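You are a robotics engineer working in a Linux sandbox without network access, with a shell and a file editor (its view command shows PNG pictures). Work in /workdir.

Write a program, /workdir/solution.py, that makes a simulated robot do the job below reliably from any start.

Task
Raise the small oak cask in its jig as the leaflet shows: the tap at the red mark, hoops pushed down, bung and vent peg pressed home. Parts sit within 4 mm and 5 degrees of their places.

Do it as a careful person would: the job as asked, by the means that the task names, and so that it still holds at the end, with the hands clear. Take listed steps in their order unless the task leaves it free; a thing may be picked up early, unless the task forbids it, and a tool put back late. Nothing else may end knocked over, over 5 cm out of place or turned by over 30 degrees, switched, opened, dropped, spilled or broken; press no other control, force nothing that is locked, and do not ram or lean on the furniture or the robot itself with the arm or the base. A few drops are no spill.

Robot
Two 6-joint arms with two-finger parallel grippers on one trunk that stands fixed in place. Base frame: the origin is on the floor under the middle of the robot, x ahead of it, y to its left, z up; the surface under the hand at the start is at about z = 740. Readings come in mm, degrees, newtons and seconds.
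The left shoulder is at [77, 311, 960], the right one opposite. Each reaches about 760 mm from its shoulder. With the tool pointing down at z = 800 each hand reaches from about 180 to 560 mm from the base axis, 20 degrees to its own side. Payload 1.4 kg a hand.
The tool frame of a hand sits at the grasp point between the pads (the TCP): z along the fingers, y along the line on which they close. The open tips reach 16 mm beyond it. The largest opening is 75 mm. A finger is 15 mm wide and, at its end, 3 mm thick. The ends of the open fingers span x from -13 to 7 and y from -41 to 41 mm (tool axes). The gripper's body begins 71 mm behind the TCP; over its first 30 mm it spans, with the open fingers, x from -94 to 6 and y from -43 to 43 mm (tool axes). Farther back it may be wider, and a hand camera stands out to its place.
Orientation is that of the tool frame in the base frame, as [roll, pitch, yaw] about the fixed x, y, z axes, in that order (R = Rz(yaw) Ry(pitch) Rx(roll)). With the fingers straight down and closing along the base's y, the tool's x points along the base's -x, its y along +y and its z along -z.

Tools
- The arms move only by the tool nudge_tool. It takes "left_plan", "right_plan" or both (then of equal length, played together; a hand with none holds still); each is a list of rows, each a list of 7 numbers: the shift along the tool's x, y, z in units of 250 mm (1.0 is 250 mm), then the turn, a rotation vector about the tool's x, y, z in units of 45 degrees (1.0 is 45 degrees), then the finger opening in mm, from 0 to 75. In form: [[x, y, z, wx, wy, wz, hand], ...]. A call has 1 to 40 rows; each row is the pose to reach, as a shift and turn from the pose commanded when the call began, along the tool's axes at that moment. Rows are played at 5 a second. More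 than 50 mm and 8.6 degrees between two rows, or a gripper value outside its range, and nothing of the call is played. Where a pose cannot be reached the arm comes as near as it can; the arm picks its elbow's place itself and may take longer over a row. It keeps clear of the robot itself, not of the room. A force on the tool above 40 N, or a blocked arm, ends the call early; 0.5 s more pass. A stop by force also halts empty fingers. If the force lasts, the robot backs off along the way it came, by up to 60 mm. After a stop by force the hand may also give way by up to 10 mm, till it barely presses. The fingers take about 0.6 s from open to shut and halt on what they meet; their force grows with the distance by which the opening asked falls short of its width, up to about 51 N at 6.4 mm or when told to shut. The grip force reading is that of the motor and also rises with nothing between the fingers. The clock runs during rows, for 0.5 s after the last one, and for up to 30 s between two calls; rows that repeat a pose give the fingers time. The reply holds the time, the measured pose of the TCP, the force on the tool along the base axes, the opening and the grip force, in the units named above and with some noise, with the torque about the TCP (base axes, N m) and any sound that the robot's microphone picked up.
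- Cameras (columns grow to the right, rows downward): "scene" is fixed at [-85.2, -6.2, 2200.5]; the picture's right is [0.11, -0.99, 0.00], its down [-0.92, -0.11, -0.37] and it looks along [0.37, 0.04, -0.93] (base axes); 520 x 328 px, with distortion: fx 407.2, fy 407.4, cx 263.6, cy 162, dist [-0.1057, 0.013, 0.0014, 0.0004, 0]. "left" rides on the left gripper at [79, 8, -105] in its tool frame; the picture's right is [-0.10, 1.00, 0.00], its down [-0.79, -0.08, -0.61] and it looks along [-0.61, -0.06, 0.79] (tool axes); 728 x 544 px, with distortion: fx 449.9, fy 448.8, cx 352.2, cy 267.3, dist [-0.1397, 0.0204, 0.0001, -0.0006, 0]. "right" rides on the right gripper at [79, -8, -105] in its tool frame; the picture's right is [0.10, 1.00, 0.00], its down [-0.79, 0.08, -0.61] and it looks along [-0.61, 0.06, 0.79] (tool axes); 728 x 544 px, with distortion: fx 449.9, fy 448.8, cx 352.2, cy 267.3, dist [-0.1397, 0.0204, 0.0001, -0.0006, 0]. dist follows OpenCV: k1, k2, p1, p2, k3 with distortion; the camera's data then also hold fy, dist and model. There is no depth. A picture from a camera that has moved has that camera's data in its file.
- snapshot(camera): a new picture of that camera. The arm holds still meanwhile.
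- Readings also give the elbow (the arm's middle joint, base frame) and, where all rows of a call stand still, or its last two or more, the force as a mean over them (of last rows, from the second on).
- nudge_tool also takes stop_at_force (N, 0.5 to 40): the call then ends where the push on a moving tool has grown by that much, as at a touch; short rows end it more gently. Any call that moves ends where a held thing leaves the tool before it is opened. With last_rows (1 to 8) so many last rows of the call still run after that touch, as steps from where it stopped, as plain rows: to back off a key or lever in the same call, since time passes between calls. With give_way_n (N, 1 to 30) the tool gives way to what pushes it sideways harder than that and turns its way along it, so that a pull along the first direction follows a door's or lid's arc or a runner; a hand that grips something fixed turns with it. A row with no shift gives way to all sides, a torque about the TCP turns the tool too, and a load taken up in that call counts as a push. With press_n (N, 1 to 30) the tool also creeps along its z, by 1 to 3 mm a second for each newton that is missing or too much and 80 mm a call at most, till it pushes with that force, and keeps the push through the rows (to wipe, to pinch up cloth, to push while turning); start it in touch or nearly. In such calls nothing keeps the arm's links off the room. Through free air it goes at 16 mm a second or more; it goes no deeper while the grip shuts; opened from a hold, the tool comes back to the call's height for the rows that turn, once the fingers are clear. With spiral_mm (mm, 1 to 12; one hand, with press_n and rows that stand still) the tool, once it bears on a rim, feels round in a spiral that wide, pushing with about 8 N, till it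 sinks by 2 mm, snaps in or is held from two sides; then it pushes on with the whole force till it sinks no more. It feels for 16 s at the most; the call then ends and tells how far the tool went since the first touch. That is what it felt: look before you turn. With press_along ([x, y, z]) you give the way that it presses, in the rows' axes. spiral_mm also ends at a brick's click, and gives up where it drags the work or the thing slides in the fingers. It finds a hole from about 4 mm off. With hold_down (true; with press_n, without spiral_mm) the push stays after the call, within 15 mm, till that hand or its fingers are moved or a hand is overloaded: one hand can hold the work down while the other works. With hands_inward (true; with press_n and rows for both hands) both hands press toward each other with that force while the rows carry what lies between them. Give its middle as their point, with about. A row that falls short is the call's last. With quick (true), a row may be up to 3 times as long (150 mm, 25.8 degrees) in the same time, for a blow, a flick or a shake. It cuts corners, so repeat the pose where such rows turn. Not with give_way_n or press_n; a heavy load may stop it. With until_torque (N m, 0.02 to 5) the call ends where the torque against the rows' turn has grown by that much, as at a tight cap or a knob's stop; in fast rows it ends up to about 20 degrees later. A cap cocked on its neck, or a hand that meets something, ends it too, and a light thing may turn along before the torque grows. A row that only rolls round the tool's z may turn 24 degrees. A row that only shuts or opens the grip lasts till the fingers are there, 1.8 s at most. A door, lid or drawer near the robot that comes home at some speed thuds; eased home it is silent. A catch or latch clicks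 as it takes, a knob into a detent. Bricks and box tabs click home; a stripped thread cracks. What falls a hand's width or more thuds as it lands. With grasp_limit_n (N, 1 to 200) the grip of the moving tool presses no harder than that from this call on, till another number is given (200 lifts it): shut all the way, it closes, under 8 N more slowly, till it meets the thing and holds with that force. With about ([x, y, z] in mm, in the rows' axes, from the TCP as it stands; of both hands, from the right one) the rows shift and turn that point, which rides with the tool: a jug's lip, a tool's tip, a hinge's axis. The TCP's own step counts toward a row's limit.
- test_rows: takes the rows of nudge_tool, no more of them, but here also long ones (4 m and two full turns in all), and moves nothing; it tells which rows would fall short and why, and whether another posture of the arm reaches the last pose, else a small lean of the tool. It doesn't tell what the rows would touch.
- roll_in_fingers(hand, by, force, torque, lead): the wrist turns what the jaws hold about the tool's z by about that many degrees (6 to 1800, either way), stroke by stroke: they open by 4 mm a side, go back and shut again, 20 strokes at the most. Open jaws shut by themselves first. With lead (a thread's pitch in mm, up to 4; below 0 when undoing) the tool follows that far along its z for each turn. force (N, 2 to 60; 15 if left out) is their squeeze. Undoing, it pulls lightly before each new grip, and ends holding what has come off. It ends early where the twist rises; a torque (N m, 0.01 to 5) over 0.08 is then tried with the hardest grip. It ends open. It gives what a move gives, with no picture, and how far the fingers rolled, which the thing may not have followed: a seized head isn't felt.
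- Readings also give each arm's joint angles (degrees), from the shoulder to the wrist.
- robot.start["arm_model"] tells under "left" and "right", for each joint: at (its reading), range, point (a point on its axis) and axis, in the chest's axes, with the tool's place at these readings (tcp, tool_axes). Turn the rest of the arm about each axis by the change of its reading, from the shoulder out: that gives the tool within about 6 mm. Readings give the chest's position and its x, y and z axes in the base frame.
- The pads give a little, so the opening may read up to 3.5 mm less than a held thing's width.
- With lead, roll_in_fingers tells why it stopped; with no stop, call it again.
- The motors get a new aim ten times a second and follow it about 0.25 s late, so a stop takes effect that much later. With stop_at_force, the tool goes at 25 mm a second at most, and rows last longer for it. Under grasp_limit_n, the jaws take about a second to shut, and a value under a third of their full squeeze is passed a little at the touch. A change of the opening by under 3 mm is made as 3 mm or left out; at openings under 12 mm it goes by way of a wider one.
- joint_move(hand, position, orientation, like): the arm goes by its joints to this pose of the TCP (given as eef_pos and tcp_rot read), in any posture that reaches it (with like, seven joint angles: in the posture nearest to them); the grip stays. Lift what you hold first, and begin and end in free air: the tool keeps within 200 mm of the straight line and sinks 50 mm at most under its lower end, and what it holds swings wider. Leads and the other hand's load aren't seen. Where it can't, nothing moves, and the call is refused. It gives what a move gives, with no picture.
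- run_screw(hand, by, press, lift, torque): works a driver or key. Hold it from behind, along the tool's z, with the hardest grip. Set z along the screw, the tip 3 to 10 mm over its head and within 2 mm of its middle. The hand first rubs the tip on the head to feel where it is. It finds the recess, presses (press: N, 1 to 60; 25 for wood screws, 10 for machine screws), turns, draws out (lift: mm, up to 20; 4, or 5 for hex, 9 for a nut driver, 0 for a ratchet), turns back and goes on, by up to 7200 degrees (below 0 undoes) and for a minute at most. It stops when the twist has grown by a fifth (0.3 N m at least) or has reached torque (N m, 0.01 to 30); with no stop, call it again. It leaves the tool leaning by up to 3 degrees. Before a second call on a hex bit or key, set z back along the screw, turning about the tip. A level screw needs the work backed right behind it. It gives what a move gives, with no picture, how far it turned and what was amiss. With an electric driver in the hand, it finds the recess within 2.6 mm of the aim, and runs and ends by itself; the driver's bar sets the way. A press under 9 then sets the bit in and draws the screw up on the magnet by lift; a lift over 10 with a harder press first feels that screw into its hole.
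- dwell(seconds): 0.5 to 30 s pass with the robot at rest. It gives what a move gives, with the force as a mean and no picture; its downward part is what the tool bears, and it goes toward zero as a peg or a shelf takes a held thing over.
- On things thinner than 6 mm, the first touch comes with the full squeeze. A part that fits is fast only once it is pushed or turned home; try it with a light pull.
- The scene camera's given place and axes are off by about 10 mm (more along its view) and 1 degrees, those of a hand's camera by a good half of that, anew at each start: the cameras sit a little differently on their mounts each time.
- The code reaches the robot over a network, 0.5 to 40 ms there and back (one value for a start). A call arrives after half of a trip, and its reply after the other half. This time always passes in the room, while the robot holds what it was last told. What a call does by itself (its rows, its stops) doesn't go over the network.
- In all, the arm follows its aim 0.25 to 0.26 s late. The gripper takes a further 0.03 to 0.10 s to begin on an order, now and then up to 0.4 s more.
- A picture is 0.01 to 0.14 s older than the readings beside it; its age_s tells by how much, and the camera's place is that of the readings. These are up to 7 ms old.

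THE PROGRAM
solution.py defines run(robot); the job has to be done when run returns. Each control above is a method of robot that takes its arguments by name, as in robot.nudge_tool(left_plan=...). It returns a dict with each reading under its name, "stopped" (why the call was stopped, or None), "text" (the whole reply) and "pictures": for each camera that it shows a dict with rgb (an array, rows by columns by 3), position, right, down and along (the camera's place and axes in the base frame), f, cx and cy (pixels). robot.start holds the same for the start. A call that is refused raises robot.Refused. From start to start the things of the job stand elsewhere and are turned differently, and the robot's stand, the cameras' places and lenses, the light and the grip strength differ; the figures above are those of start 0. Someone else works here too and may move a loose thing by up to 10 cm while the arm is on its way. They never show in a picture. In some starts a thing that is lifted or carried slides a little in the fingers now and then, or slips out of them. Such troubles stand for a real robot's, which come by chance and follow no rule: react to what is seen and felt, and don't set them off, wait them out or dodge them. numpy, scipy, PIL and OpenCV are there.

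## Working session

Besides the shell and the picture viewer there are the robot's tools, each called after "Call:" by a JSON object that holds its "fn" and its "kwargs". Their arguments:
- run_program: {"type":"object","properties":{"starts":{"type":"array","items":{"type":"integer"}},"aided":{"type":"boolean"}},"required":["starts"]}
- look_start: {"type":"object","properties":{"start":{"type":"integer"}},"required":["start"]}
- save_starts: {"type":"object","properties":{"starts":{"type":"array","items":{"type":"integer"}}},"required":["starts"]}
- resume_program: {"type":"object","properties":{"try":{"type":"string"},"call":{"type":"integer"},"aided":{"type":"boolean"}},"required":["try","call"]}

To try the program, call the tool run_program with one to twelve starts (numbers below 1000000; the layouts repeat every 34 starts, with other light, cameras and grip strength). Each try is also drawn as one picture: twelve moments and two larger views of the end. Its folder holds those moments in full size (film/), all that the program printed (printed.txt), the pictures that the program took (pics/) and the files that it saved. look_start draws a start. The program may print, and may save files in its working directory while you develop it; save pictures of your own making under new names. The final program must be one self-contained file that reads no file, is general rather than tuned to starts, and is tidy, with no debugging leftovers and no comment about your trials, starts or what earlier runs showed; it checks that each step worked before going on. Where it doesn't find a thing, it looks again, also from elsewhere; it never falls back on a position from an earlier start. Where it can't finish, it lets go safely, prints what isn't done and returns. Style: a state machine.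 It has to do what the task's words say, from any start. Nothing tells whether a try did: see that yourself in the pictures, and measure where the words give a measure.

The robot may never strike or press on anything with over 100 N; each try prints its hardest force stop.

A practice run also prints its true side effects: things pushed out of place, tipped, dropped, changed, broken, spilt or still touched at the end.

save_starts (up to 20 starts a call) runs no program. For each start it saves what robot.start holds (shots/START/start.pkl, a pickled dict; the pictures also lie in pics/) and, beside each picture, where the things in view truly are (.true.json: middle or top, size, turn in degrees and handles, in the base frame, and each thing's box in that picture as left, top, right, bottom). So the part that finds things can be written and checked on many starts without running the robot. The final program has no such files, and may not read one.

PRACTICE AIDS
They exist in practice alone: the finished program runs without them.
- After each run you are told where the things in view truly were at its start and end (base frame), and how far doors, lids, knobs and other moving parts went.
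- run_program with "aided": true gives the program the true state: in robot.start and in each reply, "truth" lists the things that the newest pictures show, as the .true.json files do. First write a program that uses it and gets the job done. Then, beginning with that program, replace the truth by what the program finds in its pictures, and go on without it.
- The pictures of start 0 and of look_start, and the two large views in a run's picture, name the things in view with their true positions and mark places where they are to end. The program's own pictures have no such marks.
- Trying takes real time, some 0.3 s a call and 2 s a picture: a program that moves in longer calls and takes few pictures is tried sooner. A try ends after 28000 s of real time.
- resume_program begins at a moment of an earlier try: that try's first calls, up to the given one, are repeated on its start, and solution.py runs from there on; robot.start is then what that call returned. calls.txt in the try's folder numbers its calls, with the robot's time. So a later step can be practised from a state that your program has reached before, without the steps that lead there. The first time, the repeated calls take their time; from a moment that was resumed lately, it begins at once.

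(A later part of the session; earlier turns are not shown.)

```bash
cd /workdir/dev; cat src/10_geom.py src/20_kin.py src/30_shape.py src/35_parts.py src/36_parts.py 2>/dev/null
```

```text
"""Raises the oak cask in its jig.

Lengths are mm and angles degrees unless a name says otherwise; poses are 4x4 matrices.
The file has five layers: geometry, arm models, shapes and vision, motion, and the job's state machine.
"""
import itertools
from contextlib import contextmanager
from functools import lru_cache
from types import SimpleNamespace

import cv2
import numpy as np
from scipy import ndimage
from scipy.sparse.csgraph import dijkstra
from scipy.spatial import ConvexHull
from scipy.spatial.distance import cdist
from scipy.spatial.transform import Rotation

HANDS = ("left", "right")
TABLE = 740.0
UP = np.array([0.0, 0.0, 1.0])


class Trouble(Exception):
    """A step did not go as intended; the state machine decides what to do about it."""


# ---------------------------------------------------------------- geometry

def norm(v):
    return np.linalg.norm(v, axis=-1)


def unit(v):
    v = np.asarray(v, float)
    return v / np.maximum(norm(v), 1e-12)[..., None]


def wrap(angle, period=360.0):
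    return (angle + period / 2) % period - period / 2


def shift(x, y, z):
    x, y, z = np.broadcast_arrays(x, y, z)
    T = np.zeros(x.shape + (4, 4)) + np.eye(4)
    T[..., 0, 3], T[..., 1, 3], T[..., 2, 3] = x, y, z
    return T


def turn(axis, angle):
    """Rotation about the x, y or z axis (0, 1, 2); the angle may be an array."""
    angle = np.radians(angle)
    i, j = (axis + 1) % 3, (axis + 2) % 3
    T = np.zeros(np.shape(angle) + (4, 4)) + np.eye(4)
    T[..., i, i] = T[..., j, j] = np.cos(angle)
    T[..., j, i] = np.sin(angle)
    T[..., i, j] = -np.sin(angle)
    return T


def pose(R, p):
    T = np.eye(4)
    T[:3, :3], T[:3, 3] = R, p
    return T


def inv(T):
    out = np.zeros_like(T)
    out[..., :3, :3] = np.swapaxes(T[..., :3, :3], -1, -2)
    out[..., :3, 3:] = -out[..., :3, :3] @ T[..., :3, 3:]
    out[..., 3, 3] = 1
    return out


def apply(T, points):
    """Points moved by one pose or by a stack of poses."""
    moved = np.asarray(points, float) @ np.swapaxes(T[..., :3, :3], -1, -2)
    return moved + (T[:3, 3] if T.ndim == 2 else T[..., None, :3, 3])


def twist(x):
    """Pose from a shift and a rotation vector (six numbers, or rows of six)."""
    x = np.asarray(x, float)
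    T = shift(x[..., 0], x[..., 1], x[..., 2])
    T[..., :3, :3] = Rotation.from_rotvec(np.radians(x[..., 3:])).as_matrix()
    return T


def untwist(T):
    return np.concatenate([T[..., :3, 3], np.degrees(Rotation.from_matrix(T[..., :3, :3]).as_rotvec())], -1)


def between(A, B, steps):
    """Poses on the straight way from A (left out) to B."""
    return A @ twist(np.arange(1, steps + 1)[:, None] / steps * untwist(inv(A) @ B))


def heading(v):
    return np.degrees(np.arctan2(v[..., 1], v[..., 0]))


def tilt(T):
    return np.degrees(np.arccos(np.clip(T[..., 2, 2], -1, 1)))


def on_table(x, y, yaw=0.0, z=0.0):
    return shift(x, y, TABLE + z) @ turn(2, yaw)


def ring(radius, z, count, phase=0.0):
    a = np.radians(phase) + np.arange(count) * 2 * np.pi / count
    return np.c_[radius * np.cos(a), radius * np.sin(a), np.full(count, float(z))]


def grid(*axes):
    return [g.ravel() for g in np.meshgrid(*[np.asarray(a, float) for a in axes], indexing="ij")]


DOWN = turn(1, 180.0)


# ---------------------------------------------------------------- arm models

class Kinematics:
    """One arm as its readings see it. Joints: base, shoulder, elbow, wrist pitch, wrist yaw, roll."""

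    def __init__(self, start, hand):
        model = start["arm_model"][hand]
        real = [0, 1, 3, 4, 5, 6]
        point = np.array(model["point"])[real] + start["chest position"]
        axis = unit(np.array(model["axis"])[real])
        tool = pose(np.array(model["tool_axes"]).T, np.add(model["tcp"], start["chest position"]))
        wrist = point[5] + axis[5] * ((point[4] - point[5]) @ axis[5])
        self.base = np.r_[point[0, :2], point[1, 2]]
        self.offset = norm(point[1] - self.base)
        self.links = norm(np.diff([point[1], point[2], point[3], wrist], axis=0))
        self.wrist = apply(inv(tool), wrist)
        self.limits = np.array([[-170.0, 170.0]] * 6)
        q = self.solve(tool)[0]
        sense = np.sign((self.forward(q)[2] * axis).sum(1))[:, None]
        travel = np.array(model["range"])[real] - np.array(model["at"])[real, None]
        self.limits = np.sort(q[:, None] + sense * travel, axis=1)

    def forward(self, q):
        """Tool pose, and a point and an axis for each joint; q may hold many postures."""
        q = np.asarray(q, float)
        T = shift(*self.base) @ turn(2, q[..., 0])
        frames = [T]
        for k, step in enumerate([(self.offset, 0, 0), (0, 0, self.links[0]), (0, 0, self.links[1])]):
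            T = T @ shift(*step) @ turn(1, q[..., k + 1])
            frames.append(T)
        T = T @ shift(0, 0, self.links[2]) @ turn(0, q[..., 4])
        frames += [T, T]
        points = np.stack([F[..., :3, 3] for F in frames], -2)
        axes = np.stack([F[..., :3, k] for F, k in zip(frames, (2, 1, 1, 1, 0, 2))], -2)
        return T @ turn(2, q[..., 5]) @ shift(*-self.wrist), points, axes

    def tool(self, q):
        return self.forward(q)[0]

    def jacobian(self, q):
        """Tool velocity (mm) and turn (rad) for one radian of each joint."""
        T, points, axes = self.forward(q)
        return np.r_[np.cross(axes, T[:3, 3] - points).T, axes.T]

    def solve(self, T):
        """Joint angles for tool poses, and how many degrees they keep from the nearest limit."""
        d = T[..., :3, :3] @ self.wrist + T[..., :3, 3] - self.base
        base = heading(d)
        R = turn(2, -base) @ T
        pitch = np.degrees(np.arctan2(R[..., 0, 2], R[..., 2, 2])) % 360
        yaw = -np.degrees(np.arcsin(np.clip(R[..., 1, 2], -1, 1)))
        roll = np.degrees(np.arctan2(R[..., 1, 0], R[..., 1, 1]))
        upper, fore, hand = self.links
        out = norm(d[..., :2]) - self.offset - hand * np.sin(np.radians(pitch))
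        up = d[..., 2] - hand * np.cos(np.radians(pitch))
        cosine = (out ** 2 + up ** 2 - upper ** 2 - fore ** 2) / (2 * upper * fore)
        elbow = np.arccos(np.clip(cosine, -1, 1))
        shoulder = np.arctan2(out, up) - np.arctan2(fore * np.sin(elbow), upper + fore * np.cos(elbow))
        shoulder, elbow = np.degrees(shoulder), np.degrees(elbow)
        q = np.stack([base, shoulder, elbow, pitch - shoulder - elbow, yaw, roll], -1)
        room = np.minimum(self.room(q), np.where(cosine < 1, elbow - 12, -12 - 100 * (cosine - 1)))
        return q, room

    def room(self, q):
        return np.minimum(q - self.limits[:, 0], self.limits[:, 1] - q).min(-1)


def nominal_mount(hand):
    """The hand camera's place in the tool frame as it is meant to be."""
    side = 1 if hand == "left" else -1
    axes = np.c_[[-0.0975 * side, 0.9952, 0], [-0.7873, -0.0771 * side, -0.6122], [-0.6093, -0.0597 * side, 0.7907]]
    return pose(Rotation.from_matrix(axes).as_matrix(), [79.2, 7.8 * side, -105.0])


class Calibration:
    """Where the tool and its camera truly are for given readings.

    The unknowns are joint offsets, the camera's mount, the arm's base and the sag of four joints
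    under the weight of the hand. They are found from sightings of the fingers and of the jig.
    """

    MEAN = np.r_[np.zeros(18), 0.0, 0.0, 0.45, 0.3]
    SIGMA = np.r_[1, 1.5, 1.5, 1.5, 1.5, 2, 3.3, 3.3, 6.5, 0.33, 0.33, 0.33, 6, 6, 6, 1.2, 1.2, 1.2, 0.25, 0.25, 0.4, 0.4]

    def __init__(self, kinematics, hand):
        self.kinematics, self.nominal = kinematics, nominal_mount(hand)
        self.values, self.sightings, self.mounts = self.MEAN.copy(), [], []
        self.covariance = np.diag(self.SIGMA ** 2)

    def mount(self, values=None):
        return self.nominal @ twist((self.values if values is None else values)[..., 6:12])

    def _base(self, values):
        return shift(*self.kinematics.base) @ twist(values[..., 12:18]) @ shift(*-self.kinematics.base)

    def _bend(self, q, values):
        T, points, axes = self.kinematics.forward(q)
        mass = T[..., :3, :3] @ [-40.0, 0.0, -120.0] + T[..., :3, 3]
        torque = -0.011 * np.cross(axes, mass[..., None, :] - points)[..., 2]
        zero = 0 * values[..., :1]
        return values[..., :6] + torque * np.concatenate([zero, values[..., 18:], zero], -1)

    def tool(self, q, values=None):
        values = self.values if values is None else values
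        return self._base(values) @ self.kinematics.tool(q + self._bend(q, values))

    def solve(self, T):
        """Readings at which the tool is at T, and how many degrees they keep from the nearest limit."""
        true, room = self.kinematics.solve(inv(self._base(self.values)) @ T)
        q = true - self._bend(true - self._bend(true, self.values), self.values)
        return q, np.minimum(self.kinematics.room(q), np.minimum(room + 4, q[..., 2] - 12))

    def doubt(self, q):
        """One sigma of the camera's pose at q, in the camera's frame."""
        trials = self.values + np.linalg.cholesky(self.covariance).T
        return np.sqrt((untwist(inv(self.tool(q) @ self.mount()) @ self.tool(q, trials) @ self.mount(trials)) ** 2).sum(0))

    def update(self, jig, jig_sigma):
        """Refits the unknowns, with the jig free to move on the table by jig_sigma; returns the jig's pose."""
        sigma = np.r_[self.SIGMA, jig_sigma]
        state = np.r_[(self.values - self.MEAN) / self.SIGMA, 0, 0, 0]
        for _ in range(6):
            trials = (state + np.r_[np.zeros((1, 25)), 1e-4 * np.eye(25)]) * sigma
            values = trials[:, :22] + self.MEAN
            jigs = jig @ shift(trials[:, 22], trials[:, 23], 0) @ turn(2, trials[:, 24])
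            errors = [(untwist(inv(seen) @ self.mount(values)), weight) for seen, weight in self.mounts]
            errors += [(untwist(inv(jigs @ seen) @ self.tool(q, values) @ self.mount(values)), weight)
                       for q, seen, weight in self.sightings]
            errors = [error @ weight for error, weight in errors]
            errors = np.hstack([np.zeros((26, 0))] + [error / (1 + (error[0] ** 2).sum() / 20) ** 0.5 for error in errors])
            J = (errors[1:] - errors[0]).T * 1e4
            covariance = np.linalg.inv(J.T @ J + np.eye(25))
            state = state - covariance @ (J.T @ errors[0] + state)
        self.values = self.MEAN + state[:22] * self.SIGMA
        self.covariance = covariance[:22, :22] * np.outer(self.SIGMA, self.SIGMA)
        self.misfit = np.sqrt((errors[0].reshape(-1, 6) ** 2).mean(1))
        x, y, yaw = state[22:] * jig_sigma
        return jig @ shift(x, y, 0) @ turn(2, yaw)


def weight_of(covariance, floor):
    return np.linalg.cholesky(np.linalg.inv(covariance + np.diag(np.square(floor))))


# ---------------------------------------------------------------- shapes

# Log colour of an upright face against the table top: lightness, red over green, green over blue.
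MATERIALS = {
    "table": (-0.4, 0, 0), "jig": (-0.25, -0.53, -0.12), "mark": (-0.15, 0.96, -0.03), "lid": (0.18, 0.03, 0.22),
    "pine": (0.18, -0.03, 0.12), "oak": (0.08, 0.1, 0.32), "brass": (-0.35, 0.0, 0.62), "iron": (-0.15, -0.16, -0.17),
    "copper": (-0.5, 0.36, 0.42), "rubber": (-0.12, 0.68, 0.31), "hand": (-0.45, -0.19, -0.19), "unknown": (0.7, -0.25, -0.2),
}
KIND = {name: k for k, name in enumerate(MATERIALS)}
TO_TONES = np.array([[1 / 3, 1, 0], [1 / 3, -1, 1], [1 / 3, 0, -1]])
TONES = np.array(list(MATERIALS.values()))
COLOURS = TONES @ np.linalg.inv(TO_TONES)
TOP_LIGHT = 0.4
WOODS = [KIND["lid"], KIND["pine"]]


class Shape:
    """A rigid thing made of convex blocks and of tubes along z. It serves sight and collision alike."""

    def __init__(self, spacing=7.0):
        self.spacing = spacing
        self.planes, self.kinds, self.tubes = np.zeros((0, 16, 4)), [], []
        self.edges = np.zeros((0, 4, 3))
        self.corners = np.zeros((0, 3))

    def _cover(self, points):
        self.corners = np.r_[self.corners, points]
        low, high = self.corners.min(0), self.corners.max(0)
        self.middle, self.half = (low + high) / 2, (high - low) / 2

    def line(self, a, b, left=UP, right=-UP):
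        """An edge from a to b between faces with the given normals."""
        count = int(norm(b - a) / self.spacing + 0.7)
        points = a + (b - a) * (np.arange(count)[:, None] + 0.5) / max(count, 1)
        rows = np.stack(np.broadcast_arrays(points, unit(b - a), left, right), 1)
        self.edges = np.r_[self.edges, rows]

    def block(self, corners, material, edges=True):
        corners = np.asarray(corners, float)
        hull = ConvexHull(corners)
        faces = hull.equations
        same = np.abs(faces[:, None] - faces).max(-1) < 1e-4
        first = np.unique(same.argmax(1))
        self.planes = np.r_[self.planes, faces[np.resize(first, 16)][None]]
        self.kinds.append(KIND[material])
        self._cover(corners)
        for i, k in itertools.product(range(len(faces) if edges else 0), range(3)):
            j = hull.neighbors[i, k]
            if i < j and not same[i, j]:
                self.line(*corners[np.delete(hull.simplices[i], k)], faces[i, :3], faces[j, :3])
        return self

    def prism(self, outline, z0, z1, material, edges=True):
        return self.block([(p[0], p[1], z) for p in outline for z in (z0, z1)], material, edges)

    def box(self, x0, x1, y0, y1, z0, z1, material, edges=True):
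        return self.prism([(x0, y0), (x1, y0), (x1, y1), (x0, y1)], z0, z1, material, edges)

    def tube(self, inner, outer, z0, z1, material):
        self.tubes.append((inner, outer, z0, z1, KIND[material]))
        for (radius, side), (z, lid) in itertools.product(((outer, 1), (inner, -1)), ((z1, 1), (z0, -1))):
            if radius:
                out = ring(1, 0, max(12, int(2 * np.pi * radius / self.spacing)), 1.0)
                rows = np.broadcast_arrays(out * radius + UP * z, np.cross(UP, out), out * side, UP * lid)
                self.edges = np.r_[self.edges, np.stack(rows, 1)]
        self._cover(np.r_[ring(outer, z0, 24), ring(outer, z1, 24)])
        return self

    @lru_cache(None)
    def skin(self):
        """Some seventy points spread over the edges."""
        points = self.edges[:, 0]
        chosen, far = [0], np.full(len(points), np.inf)
        while len(chosen) < min(70, len(points)):
            far = np.minimum(far, norm(points - points[chosen[-1]]))
            chosen.append(far.argmax())
        return points[chosen]

    def outline(self, eye):
        """Points and directions of the edges that can show from the eye."""
        point, along, left, right = self.edges.transpose(1, 0, 2)
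        a, b = [((eye - point) * face).sum(1) > 0 for face in (left, right)]
        keep = (a != b) | (a & ((left * right).sum(1) < 0.8))
        points, directions = [point[keep]], [along[keep]]
        for _, outer, z0, z1, _ in self.tubes:
            if norm(eye[:2]) > 1.5 * outer:
                half = np.arccos(outer / norm(eye[:2]))
                count = int((z1 - z0) / self.spacing + 0.7)
                a, z = grid(np.radians(heading(eye)) + [-half, half], z0 + (z1 - z0) * (np.arange(count) + 0.5) / max(count, 1))
                points.append(np.c_[outer * np.cos(a), outer * np.sin(a), z])
                directions.append(np.tile(UP, (len(z), 1)))
        return np.concatenate(points), np.concatenate(directions)

    def cast(self, eye, rays):
        """Depth, material and surface normal where rays from the eye first meet the shape."""
        depth, kind, normal = np.full(len(rays), np.inf), np.zeros(len(rays), int), np.zeros((len(rays), 3))
        rays = np.where(np.abs(rays) < 1e-9, 1e-9, rays)
        ends = (self.middle - eye + np.multiply.outer([-1, 1], self.half)[:, None]) / rays
        near = np.flatnonzero(np.maximum(ends.min(0).max(1), 0) < ends.max(0).min(1))
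        rays = rays[near]

        def note(t, material, facing):
            closer = (t > 0) & (t < depth[near])
            at = near[closer]
            depth[at], kind[at], normal[at] = t[closer], material, facing[closer]

        for planes, material in zip(self.planes, self.kinds) if len(near) else ():
            rate = rays @ planes[:, :3].T
            t = -(planes[:, :3] @ eye + planes[:, 3]) / np.where(np.abs(rate) < 1e-12, 1e-12, rate)
            entry = np.where(rate < 0, t, -np.inf)
            first = entry.max(1)
            note(np.where(first < np.where(rate < 0, np.inf, t).min(1), first, -1), material, planes[entry.argmax(1), :3])
        for inner, outer, z0, z1, material in self.tubes if len(near) else ():
            flat = (rays[:, :2] ** 2).sum(1)
            mid = -(rays[:, :2] @ eye[:2]) / flat
            miss = ((eye[:2] + rays[:, :2] * mid[:, None]) ** 2).sum(1)
            wide, narrow = [np.sqrt(np.maximum(r * r - miss, 0) / flat) for r in (outer, inner)]
            lids = np.sort((np.array([z0, z1]) - eye[2]) / rays[:, 2:], axis=1)
            for a, b, side in ((mid - wide, mid - narrow, 1), (mid + narrow, mid + wide, -1)):
                t = np.maximum(a, lids[:, 0])
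                wall = side * unit((eye + rays * t[:, None]) * [1, 1, 0])
                facing = np.where((t > a)[:, None], -np.sign(rays[:, 2:]) * UP, wall)
                note(np.where(t < np.minimum(b, lids[:, 1]), t, -1), material, facing)
        return depth, kind, normal

    def distance(self, points, radii):
        """Gap between spheres and the shape; never overestimated."""
        beyond = np.abs(points - self.middle) - self.half
        gap = norm(np.maximum(beyond, 0)) - radii
        near = np.flatnonzero(gap < 25)
        if len(near):
            p = points[near]
            parts = [np.full(len(p), np.inf)]
            if len(self.planes):
                parts.append((np.tensordot(p, self.planes[..., :3], (1, 2)) + self.planes[..., 3]).max(2).min(1))
            for inner, outer, z0, z1, _ in self.tubes:
                r = norm(p[:, :2])
                side = np.maximum(r - outer, inner - r if inner else -outer)
                height = np.maximum(p[:, 2] - z1, z0 - p[:, 2])
                parts.append(np.hypot(np.maximum(side, 0), np.maximum(height, 0)) + np.minimum(np.maximum(side, height), 0))
            exact = np.min(parts, 0) - radii[near]
            gap[near] = np.where(beyond[near].max(1) > 0, np.maximum(exact, gap[near]), exact)
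        return gap


class Body:
    """A shape at a pose in the room. Its stand is the rack, tray or jig that it sits in, if any."""

    stand = None

    def __init__(self, name, shape, at, stand=None):
        self.name, self.shape, self.pose, self.stand = name, shape, at, stand


FINGER_FRONT = np.array([[6.3, 1.6, 15.8], [6.4, 4.06, 5.0], [6.7, 7.0, -12.9], [6.0, 18.3, -37.5], [8.0, 23.7, -57.0]])
FINGER_BACK = np.array([[-3.9, -0.3, 15.8], [-14.15, -0.3, 5.0], [-30.0, 0.6, -12.9], [-46.5, 0.8, -37.5], [-80.0, 0.6, -57.0]])


@lru_cache(60)
def hand_shape(width):
    """The gripper in its tool frame at an opening; only the finger edges that are known well are marked."""
    shape = Shape(3.0)
    for side in (1, -1):
        front, back = [(line + [0, width / 2, 0]) * [1, side, 1] for line in (FINGER_FRONT, FINGER_BACK)]
        inner, outer = front.copy(), back.copy()
        inner[:, 1] = side * width / 2
        outer[:, 1] += side * np.array([1.9, 3.5, 4.5, 8.0, 20.0])
        for k in range(4):
            shape.block(np.concatenate([line[k:k + 2] for line in (front, back, inner, outer)]), "hand", False)
            shape.line(front[k], front[k + 1])
            if k < 3 and width > 45:
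                shape.line(back[k], back[k + 1])
        shape.line(front[0], inner[0] - [0, side * 0.2, 0])
    shape.box(-96, 8, -45, 45, -86, -57, "unknown", False)
    return shape.box(-80, -10, -35, 35, -240, -86, "unknown", False)


def stave_shape(tap):
    """A stave in the cask's frame: it stands on z = 0 with its round face toward +x."""
    shape, half = Shape(4.5), np.radians(17.85)

    def section(z, outer):
        a = np.linspace(-half, half, 7)
        return np.r_[np.c_[outer * np.cos(a), outer * np.sin(a), np.full(7, z)],
                     [(52.8, side * 52.8 * np.tan(half), z) for side in (1, -1)]]

    for run in STAVE_RUNS:
        for lower, upper in zip(run, run[1:]):
            shape.block(np.r_[section(*lower), section(*upper)], "oak")
    angles = np.linspace(-half, half, 5)
    for pair in zip(angles, angles[1:]):
        shape.block([(r * np.cos(a), r * np.sin(a), z) for a in pair for r, z in STAVE_RIM], "oak")
    for box in TAP if tap else ():
        shape.box(*box, "brass", False)
    return shape


STAVE_RUNS = [[(0, 62.4), (20.5, 62.4)], [(20.5, 64), (42, 68.1), (62, 70.1), (91.8, 70.1)],
              [(91.8, 67.6), (107, 67.2), (130, 65)], [(130, 62.5), (142, 62.3)]]
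STAVE_RIM = [(62.3, 142), (62, 146), (60.6, 150), (57, 150), (56.5, 142)]
TAP = [(66, 97, -7.5, 7.5, 34, 50), (83, 93, -4.5, 4.5, 27, 36), (84, 92, -15, 15, 50, 59)]
STAVE, TAP_STAVE = stave_shape(False), stave_shape(True)
JIG = (Shape().box(-95, 90, -90, 90, 0, 14, "jig").tube(68.3, 75.3, 13, 22, "jig")
       .prism(ring(55.4, 0, 10, 18), 13, 28, "jig").prism([(-93.7, -12.3), (-93.7, 12.3), (-76.5, 0)], 14.7, 15, "mark"))
IRON = Shape().tube(62.7, 64.85, 0, 20, "iron")
COPPER = Shape().tube(67.8, 69.3, 0, 16, "copper")
BOTTOM = Shape().prism(ring(55.3, 0, 10), 0, 8.3, "lid").box(-40, 40, -8, 8, 1, 22, "lid")
HEAD = Shape(6.0).tube(10.3, 55.7, 0, 8, "lid").tube(10.3, 18.8, 1, 21, "lid")
BUNG = Shape(3.0).tube(4.1, 14.6, 13, 28, "rubber").tube(4.1, 10, 0, 13.5, "rubber")
PEG = Shape(2.5).tube(0, 6, 13, 36.5, "pine").tube(0, 4, 0, 13.5, "pine")
RACK = Shape().box(-135.5, 135.5, -27, 37.1, 0, 26.2, "pine")
TRAY = Shape(5.0).box(-50, 50, -22, 22, 0, 19.4, "pine")
SOCKETS = [shift(52 * k, 1, 6) @ turn(2, -90) @ shift(-61, 0, 0) for k in range(-2, 3)]
TRAY_SEATS = {"bung": shift(-25.5, 0, 7), "peg": shift(24, 0, 7)}
```

```bash
cd /workdir/dev; cat src/40_sight.py
```

```text
# ---------------------------------------------------------------- sight

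class View:
    """One picture, and the pose of the camera that took it."""

    def __init__(self, picture, at, hand=None):
        self.rgb = picture["rgb"]
        self.pose, self.hand = at, hand
        self.focal = np.array([picture["f"], picture.get("fy", picture["f"])], np.float32)
        self.centre = np.array([picture["cx"], picture["cy"]], np.float32)
        self.lens = [float(k) for k in picture.get("dist", [0] * 5)]
        self.size = np.array([self.rgb.shape[1], self.rgb.shape[0] * (0.79 if hand else 1)])
        self.covered = np.zeros(self.rgb.shape[:2], np.uint8)

    @lru_cache(8)
    def light(self):
        """The picture in linear light, and its logarithm."""
        linear = cv2.GaussianBlur(cv2.LUT(self.rgb, np.float32(np.linspace(0, 1, 256) ** 2.2)), (0, 0), 0.7)
        return linear, cv2.log(255 * cv2.pow(linear, 1 / 2.2) + 8)

    def cover(self, hand):
        """Marks the pixels that the fingers hide."""
        for corners in hand.shape.corners[:64].reshape(8, 8, 3):
            cv2.fillConvexPoly(self.covered, cv2.convexHull(self.project(apply(hand.pose, corners)).astype(np.int32)), 1)
        self.covered = cv2.dilate(self.covered, np.ones((9, 9), np.uint8))

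    def pixels(self, points):
        """Where points given in the camera's frame appear."""
        depth = np.maximum(points[..., 2], 1.0)
        x, y = points[..., 0] / depth, points[..., 1] / depth
        r = np.minimum(x * x + y * y, 2.0)
        k1, k2, p1, p2, k3 = self.lens
        gain = 1 + r * (k1 + r * (k2 + r * k3))
        bent = [x * gain + 2 * p1 * x * y + p2 * (r + 2 * x * x), y * gain + p1 * (r + 2 * y * y) + 2 * p2 * x * y]
        return np.stack(bent, -1) * self.focal + self.centre

    def project(self, points):
        return self.pixels(apply(inv(self.pose), points))

    def inside(self, pixels, border=5):
        return ((pixels > border) & (pixels < self.size - border)).all(-1)

    @lru_cache(40)
    def materials(self):
        """How likely each material is at each pixel (0 to 255); a hand camera's picture is halved for this."""
        tones = self.light()[1] @ TO_TONES.astype(np.float32)
        pixels, shown = self.shows(np.stack(grid(np.arange(230, 740, 9), np.arange(-480, 560, 9), [TABLE]), -1))
        bare = sample(tones, pixels[None, shown if shown.sum() > 50 else slice(None)])[0]
        common = np.median(bare, 0)
        for _ in range(3):
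            common = np.median(bare[np.argsort(norm((bare - common) * [0.2, 1, 1]))[:len(bare) // 2]], 0)
        tones = (cv2.pyrDown(tones) if self.hand else tones) - common
        odds = []
        for kind, tone in enumerate(np.float32(TONES)):
            away = tones - tone
            away[..., 0] -= np.clip(away[..., 0], 0.2 * (kind == KIND["table"]), TOP_LIGHT)
            odds.append(cv2.pow(1 + (away * away) @ np.float32([0.2, 0.055, 0.07]) ** -2 / 6, -5))
        return np.uint8(255 * np.array(odds) / (sum(odds) + 0.003))

    def chance(self, kinds, pixels):
        """How likely it is that the pixels show one of some materials."""
        return sample(self.materials()[kinds].sum(0, np.float32), pixels / (2 if self.hand else 1)) / 255

    def shows(self, points):
        """Pixels of points, and which of them lie in the picture and clear of the fingers."""
        seen = apply(inv(self.pose), points)
        pixels = self.pixels(seen)
        shown = self.inside(pixels) & (norm(seen[..., :2]) < 1.3 * seen[..., 2])
        return pixels, shown & (sample(self.covered, pixels.reshape(-1, pixels.shape[-2], 2)).reshape(shown.shape) == 0)

    @lru_cache(8)
    def slopes(self, blur):
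        """Steps of log colour to the right and downward, at a scale of so many pixels."""
        soft = cv2.GaussianBlur(self.light()[1], (0, 0), blur)
        return [cv2.Sobel(soft, -1, dx, 1 - dx, ksize=1, scale=1.25 * np.hypot(blur, 1.5)) for dx in (1, 0)]


def sample(image, pixels):
    pixels = np.ascontiguousarray(pixels, np.float32)
    return cv2.remap(image, pixels, None, cv2.INTER_LINEAR, borderMode=cv2.BORDER_REPLICATE)


def cast(scene, eye, rays):
    """Depth, material and normal of what each ray meets first, the table included."""
    depth = np.where(rays[:, 2] < -1e-3, (TABLE - eye[2]) / np.minimum(rays[:, 2], -1e-3), 1e4)
    beyond = (np.abs(eye[:2] + rays[:, :2] * depth[:, None] - [510, 80]) > [370, 580]).any(1)
    kind, normal = np.where(beyond, KIND["unknown"], KIND["table"]), np.tile(UP, (len(rays), 1))
    for body in scene:
        R = body.pose[:3, :3]
        t, material, facing = body.shape.cast(apply(inv(body.pose), eye), rays @ R)
        closer = t < depth
        depth[closer], kind[closer], normal[closer] = t[closer], material[closer], facing[closer] @ R.T
    return depth, kind, normal


def expect(view, body, scene, most=420):
    """The edges of a body that should show in a view, each with the colour step to look for."""
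    to_camera = inv(view.pose) @ body.pose
    points, along = body.shape.outline(inv(to_camera)[:3, 3])
    seen, along = apply(to_camera, points), along @ to_camera[:3, :3].T
    across = np.cross(unit(seen), along)
    keep = np.flatnonzero((seen[:, 2] > 40) & view.inside(view.pixels(seen)) & (norm(across) > 0.25))
    keep = keep[np.linspace(0, len(keep) - 1, min(len(keep), 2 * most)).astype(int)]
    points, seen, along, across = points[keep], seen[keep], along[keep], unit(across[keep])
    reach = norm(seen)
    probes = unit(seen) + np.multiply.outer(np.array([0.4, -0.4, 2.2, -2.2]) / view.focal[0], across)
    depth, kind, normal = cast(scene, view.pose[:3, 3], unit(probes).reshape(-1, 3) @ view.pose[:3, :3].T)
    depth, kind, normal = depth.reshape(4, -1), kind.reshape(4, -1), normal.reshape(4, -1, 3)
    shown = np.abs(np.minimum(depth[0], depth[1]) - reach) < 2.5
    differs = (kind[0] != kind[1]) | (np.abs(depth[0] - depth[1]) > 4) | ((normal[0] * normal[1]).sum(1) < 0.8)
    vague = kind == KIND["unknown"]
    clean = (kind[:2] == kind[2:]).all(0) & (depth > reach + np.where(vague, 25, -12)).all(0)
    colour = COLOURS[kind] + TOP_LIGHT * normal[..., 2:]
    step = (colour[0] + colour[2] - colour[1] - colour[3]) / 2
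    light = step.mean(1, keepdims=True)
    probe = unit((step - light) / 0.08 ** 2 + light / 0.33 ** 2)
    signed = ((kind[0] != kind[1]) | (np.abs(light[:, 0]) > 0.17)) & ~vague.any(0)
    probe[~signed] = unit([1, 1, 1])
    pixels = view.pixels(seen)
    tangent = unit(view.pixels(seen + along) - pixels)
    normal = np.c_[-tangent[:, 1], tangent[:, 0]]
    normal *= np.sign(((view.pixels(seen + across) - pixels) * normal).sum(1))[:, None]
    keep = np.flatnonzero(shown & differs & clean)
    keep = keep[np.linspace(0, len(keep) - 1, min(len(keep), most)).astype(int)]
    return SimpleNamespace(
        view=view, body=body, points=points[keep], pixels=pixels[keep], normal=normal[keep], probe=probe[keep],
        size=np.clip((step * probe).sum(1) * signed, 0.25, 0.6)[keep], signed=signed[keep], firm=(kind[0] != kind[1])[keep])


def measure(edges, reach):
    """Adds to expected edges the four likeliest offsets (pixels along their normals) and their strengths."""
    count = len(edges.points)
    steps = np.arange(-reach - 1, reach + 2)
    tangent = edges.normal[:, ::-1] * [-1, 1]
    at = (edges.pixels[:, None, None] + edges.normal[:, None, None] * steps[:, None, None]
          + tangent[:, None, None] * np.linspace(-2.4, 2.4, 5)[:, None]).reshape(count, -1, 2)
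    linear, log = [sample(image, at).reshape(count, -1, 5, 3).mean(2) for image in edges.view.light()]
    response = ((log[:, 2:] - log[:, :-2]) * edges.probe[:, None]).sum(2) / (0.3 * edges.size[:, None])
    response = np.where(edges.signed[:, None], response, np.abs(response))
    peak = np.where((response == ndimage.maximum_filter1d(response, 3, axis=1)) & (response > 0.3), response, 0)
    peak[:, [0, -1]] = 0
    rows, best = np.arange(count)[:, None], np.argsort(-peak, axis=1)[:, :4]
    edges.strength = np.minimum(peak[rows, best], 1) ** 1.5 * np.where(edges.firm, 1, 0.6)[:, None]
    best = np.clip(best, 2, 2 * reach - 2)
    change = (linear[:, 2:] - linear[:, :-2]) / (linear.mean(1, keepdims=True) + 1e-3)
    curve = np.stack([(change[rows, best + k] * change[rows, best]).sum(2) for k in range(-2, 3)], -1)
    top = curve[..., 1:4].argmax(-1) + 1
    a, b, c = [np.take_along_axis(curve, (top + k)[..., None], -1)[..., 0] for k in (-1, 0, 1)]
    edges.offset = best + top - 2 - reach + np.clip(0.5 * (c - a) / np.maximum(2 * b - a - c, 1e-9), -0.7, 0.7)
    return edges


class Loose:
    """Lets the pose of a body or a view vary: by so many mm and degrees (one sigma) in a pivot frame."""

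    def __init__(self, thing, sigma, pivot=np.eye(4), riders=()):
        self.thing, self.sigma = thing, np.asarray(sigma, float)
        self.frame = thing.pose @ pivot
        self.seats = {item: inv(self.frame) @ item.pose for item in (thing, *riders)}
        self.state, self.covariance = np.zeros(6), np.eye(6)

    def poses(self, item, states):
        return self.frame @ twist(states * self.sigma) @ self.seats[item]

    def set(self, state):
        self.state = state
        for item in self.seats:
            item.pose = self.poses(item, state)

    def moves(self, edges):
        return edges.view in self.seats or edges.body in self.seats

    def pixels(self, edges, states):
        camera, body = [self.poses(item, states) if item in self.seats else item.pose for item in (edges.view, edges.body)]
        return edges.view.pixels(apply(inv(camera) @ body, edges.points))


def thin(edges, count):
    """The firmest edges, at most so many."""
    order = np.flatnonzero(edges.firm if edges.firm.sum() > 25 else np.ones_like(edges.firm))
    order = order[np.linspace(0, len(order) - 1, min(len(order), count)).astype(int)]
    return SimpleNamespace(**{k: v[order] if isinstance(v, np.ndarray) else v for k, v in vars(edges).items()})


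def agreement(edges, pixels, blur):
    """How well the picture shows the expected steps at each set of pixels, summed over the edges."""
    right, down = [sample(slope, pixels) for slope in edges.view.slopes(blur)]
    response = ((right * edges.normal[:, :1] + down * edges.normal[:, 1:]) * edges.probe).sum(-1) / edges.size
    response = np.where(edges.signed, response, 0.5 * np.abs(response))
    return (np.clip(response, -0.2, 0.8) * edges.view.inside(pixels, 2)).sum(-1)


def search(loose, expected):
    """Coarse step: draws poses from the prior and closes in on those that suit the pictures best."""
    expected = [thin(e, max(30, 130 // len(expected))) for e in expected]
    rng = np.random.default_rng(0)
    states = np.r_[[loose.state], rng.normal(size=(2500, 6)) * 1.2]
    for blur, spread in ((5.0, 0.3), (3.0, 0.15), (2.0, 0.07), (1.5, 0.0)):
        score = sum(agreement(e, loose.pixels(e, states), blur) for e in expected) - 0.25 * (states ** 2).sum(1)
        best = states[np.argsort(-score)[:30]]
        states = np.r_[best, best[(rng.random(1200) ** 2 * 30).astype(int)] + spread * rng.normal(size=(1200, 6))]
    loose.set(best[0])


def shares(residual, strength, scale):
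    weight = strength * np.exp(-0.5 * (residual / scale) ** 2)
    return weight / (weight.sum(1, keepdims=True) + 0.12)


def fit(views, bodies, scene, loose, coarse=()):
    """Moves the loose things until the edges of the bodies lie on the edges in the pictures.

    scene(view) lists all that the view may show. Returns for each body the share of its edges against other
    materials that were found, their number, and the share found of the fainter edges within it.
    """
    def expected(wanted=lambda view, body: True):
        pairs = [(view, body) for view in views for body in bodies if wanted(view, body)]
        return [e for e in (expect(view, body, scene(view)) for view, body in pairs) if len(e.points) > 3]

    for k, item in enumerate(coarse):
        unsure = [thing for later in coarse[k + 1:] for thing in later.seats]
        edges = expected(lambda view, body: (body in item.seats) != (view in item.seats) and body not in unsure)
        if edges:
            search(item, edges)
    nudges = np.r_[np.zeros((1, 6)), 1e-3 * np.eye(6)]
    size = 6 * len(loose)
    for reach, scales in ((11, (5, 4, 3, 2.5)), (6, (2, 1.5, 1.2, 1.2, 1.2))):
        marks = [measure(e, reach) for e in expected()]
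        for scale in scales:
            A, b = np.eye(size), -np.concatenate([np.zeros(0)] + [item.state for item in loose])
            for e in marks:
                J = np.zeros((len(e.points), size))
                for k, item in enumerate(loose):
                    if item.moves(e):
                        moved = item.pixels(e, item.state + nudges)
                        J[:, 6 * k:6 * k + 6] = 1e3 * ((moved[1:] - moved[0]) * e.normal).sum(-1).T
                now = ((e.view.project(apply(e.body.pose, e.points)) - e.pixels) * e.normal).sum(1)
                residual = e.offset - now[:, None]
                e.found = shares(residual, e.strength, scale)
                weight = e.found / (0.8 * scale ** 2)
                A += (J.T * weight.sum(1)) @ J
                b += J.T @ (weight * residual).sum(1)
            covariance = np.linalg.inv(A)
            for k, item in enumerate(loose):
                part = slice(6 * k, 6 * k + 6)
                item.set(item.state + (1.3 if scale > 1.2 else 1) * covariance[part] @ b)
                item.covariance = covariance[part, part] * np.outer(item.sigma, item.sigma)
    result = {}
    for body in bodies:
        found, firm = np.hstack([np.zeros((2, 0))] + [[e.found.sum(1), e.firm] for e in marks if e.body is body])
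        share, faint = [(found * part).sum() / (0.88 * part.sum() + 2) for part in (firm, 1 - firm)]
        result[body] = SimpleNamespace(share=share, faint=faint, count=int(firm.sum()))
    return result


def mosaic(views, x, y, z, kinds):
    """Maps at height z of how likely some materials are, and of how well each place was seen."""
    points = np.stack(grid(x, y, [TABLE + z]), -1).reshape(len(x), len(y), 3)
    likely, weight = np.zeros((len(kinds), len(x), len(y))), np.full((len(x), len(y)), 1e-3)
    for view in views:
        pixels, shown = view.shows(points)
        steep = shown * unit(view.pose[:3, 3] - points)[..., 2] ** 3
        likely += [steep * view.chance(WOODS if kind in WOODS else [kind], pixels) for kind in kinds]
        weight += steep
    return np.float32(likely / weight), weight


def candidates(views, shape, yaws, middle, reach, count, z=0.0, step=2.5):
    """The likeliest poses of a shape that stands upright at height z, from the colours in the views."""
    x, y = [np.arange(c - r, c + r, step) for c, r in zip(middle, reach)]
    height = 2 * shape.half[2]
    kinds = sorted({*shape.kinds, *(tube[4] for tube in shape.tubes)} - {KIND["unknown"]})
    likely, weight = mosaic(views, x, y, z + shape.middle[2] + 0.1 * height, kinds + [KIND["oak"]])
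    hidden = np.float32(np.where(weight < 0.01, 0.35, 0.5 * likely[-1]))
    size = int((norm(shape.half[:2]) + 0.5 * height + 14) / step)
    down = np.stack(grid(*[np.arange(-size, size + 1) * step] * 2, [-1e4]), -1)
    scores = []
    for yaw in yaws:
        depth, kind, _ = [a.reshape(2 * size + 1, -1) for a in shape.cast(UP * 1e4, unit(apply(turn(2, -yaw), down)))]
        solid = np.isfinite(depth)
        gap = ndimage.distance_transform_edt(~solid) * step
        around = np.minimum(gap / (0.5 * height), 1) * (gap < 0.5 * height + 12)
        score = 0
        for material, alike in zip(kinds, likely):
            on = solid & (kind == material)
            inside, outside = [cv2.filter2D(image, -1, np.float32(part / max(part.sum(), 1)), borderType=cv2.BORDER_CONSTANT)
                               for image, part in ((alike + hidden, on), (alike, around))]
            score = score + (inside - outside) * (1 if on.sum() > 0.1 * solid.sum() else 0.3)
        scores.append(score)
    scores, found = np.array(scores), []
    while len(found) < count and scores.max() > 0.12:
        k, i, j = np.unravel_index(scores.argmax(), scores.shape)
        found.append((on_table(x[i], y[j], yaws[k], z), scores[k, i, j]))
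        scores[:, np.hypot(x[:, None] - x[i], y - y[j]) < max(12, 0.6 * shape.half[:2].min())] = 0
    return found
```

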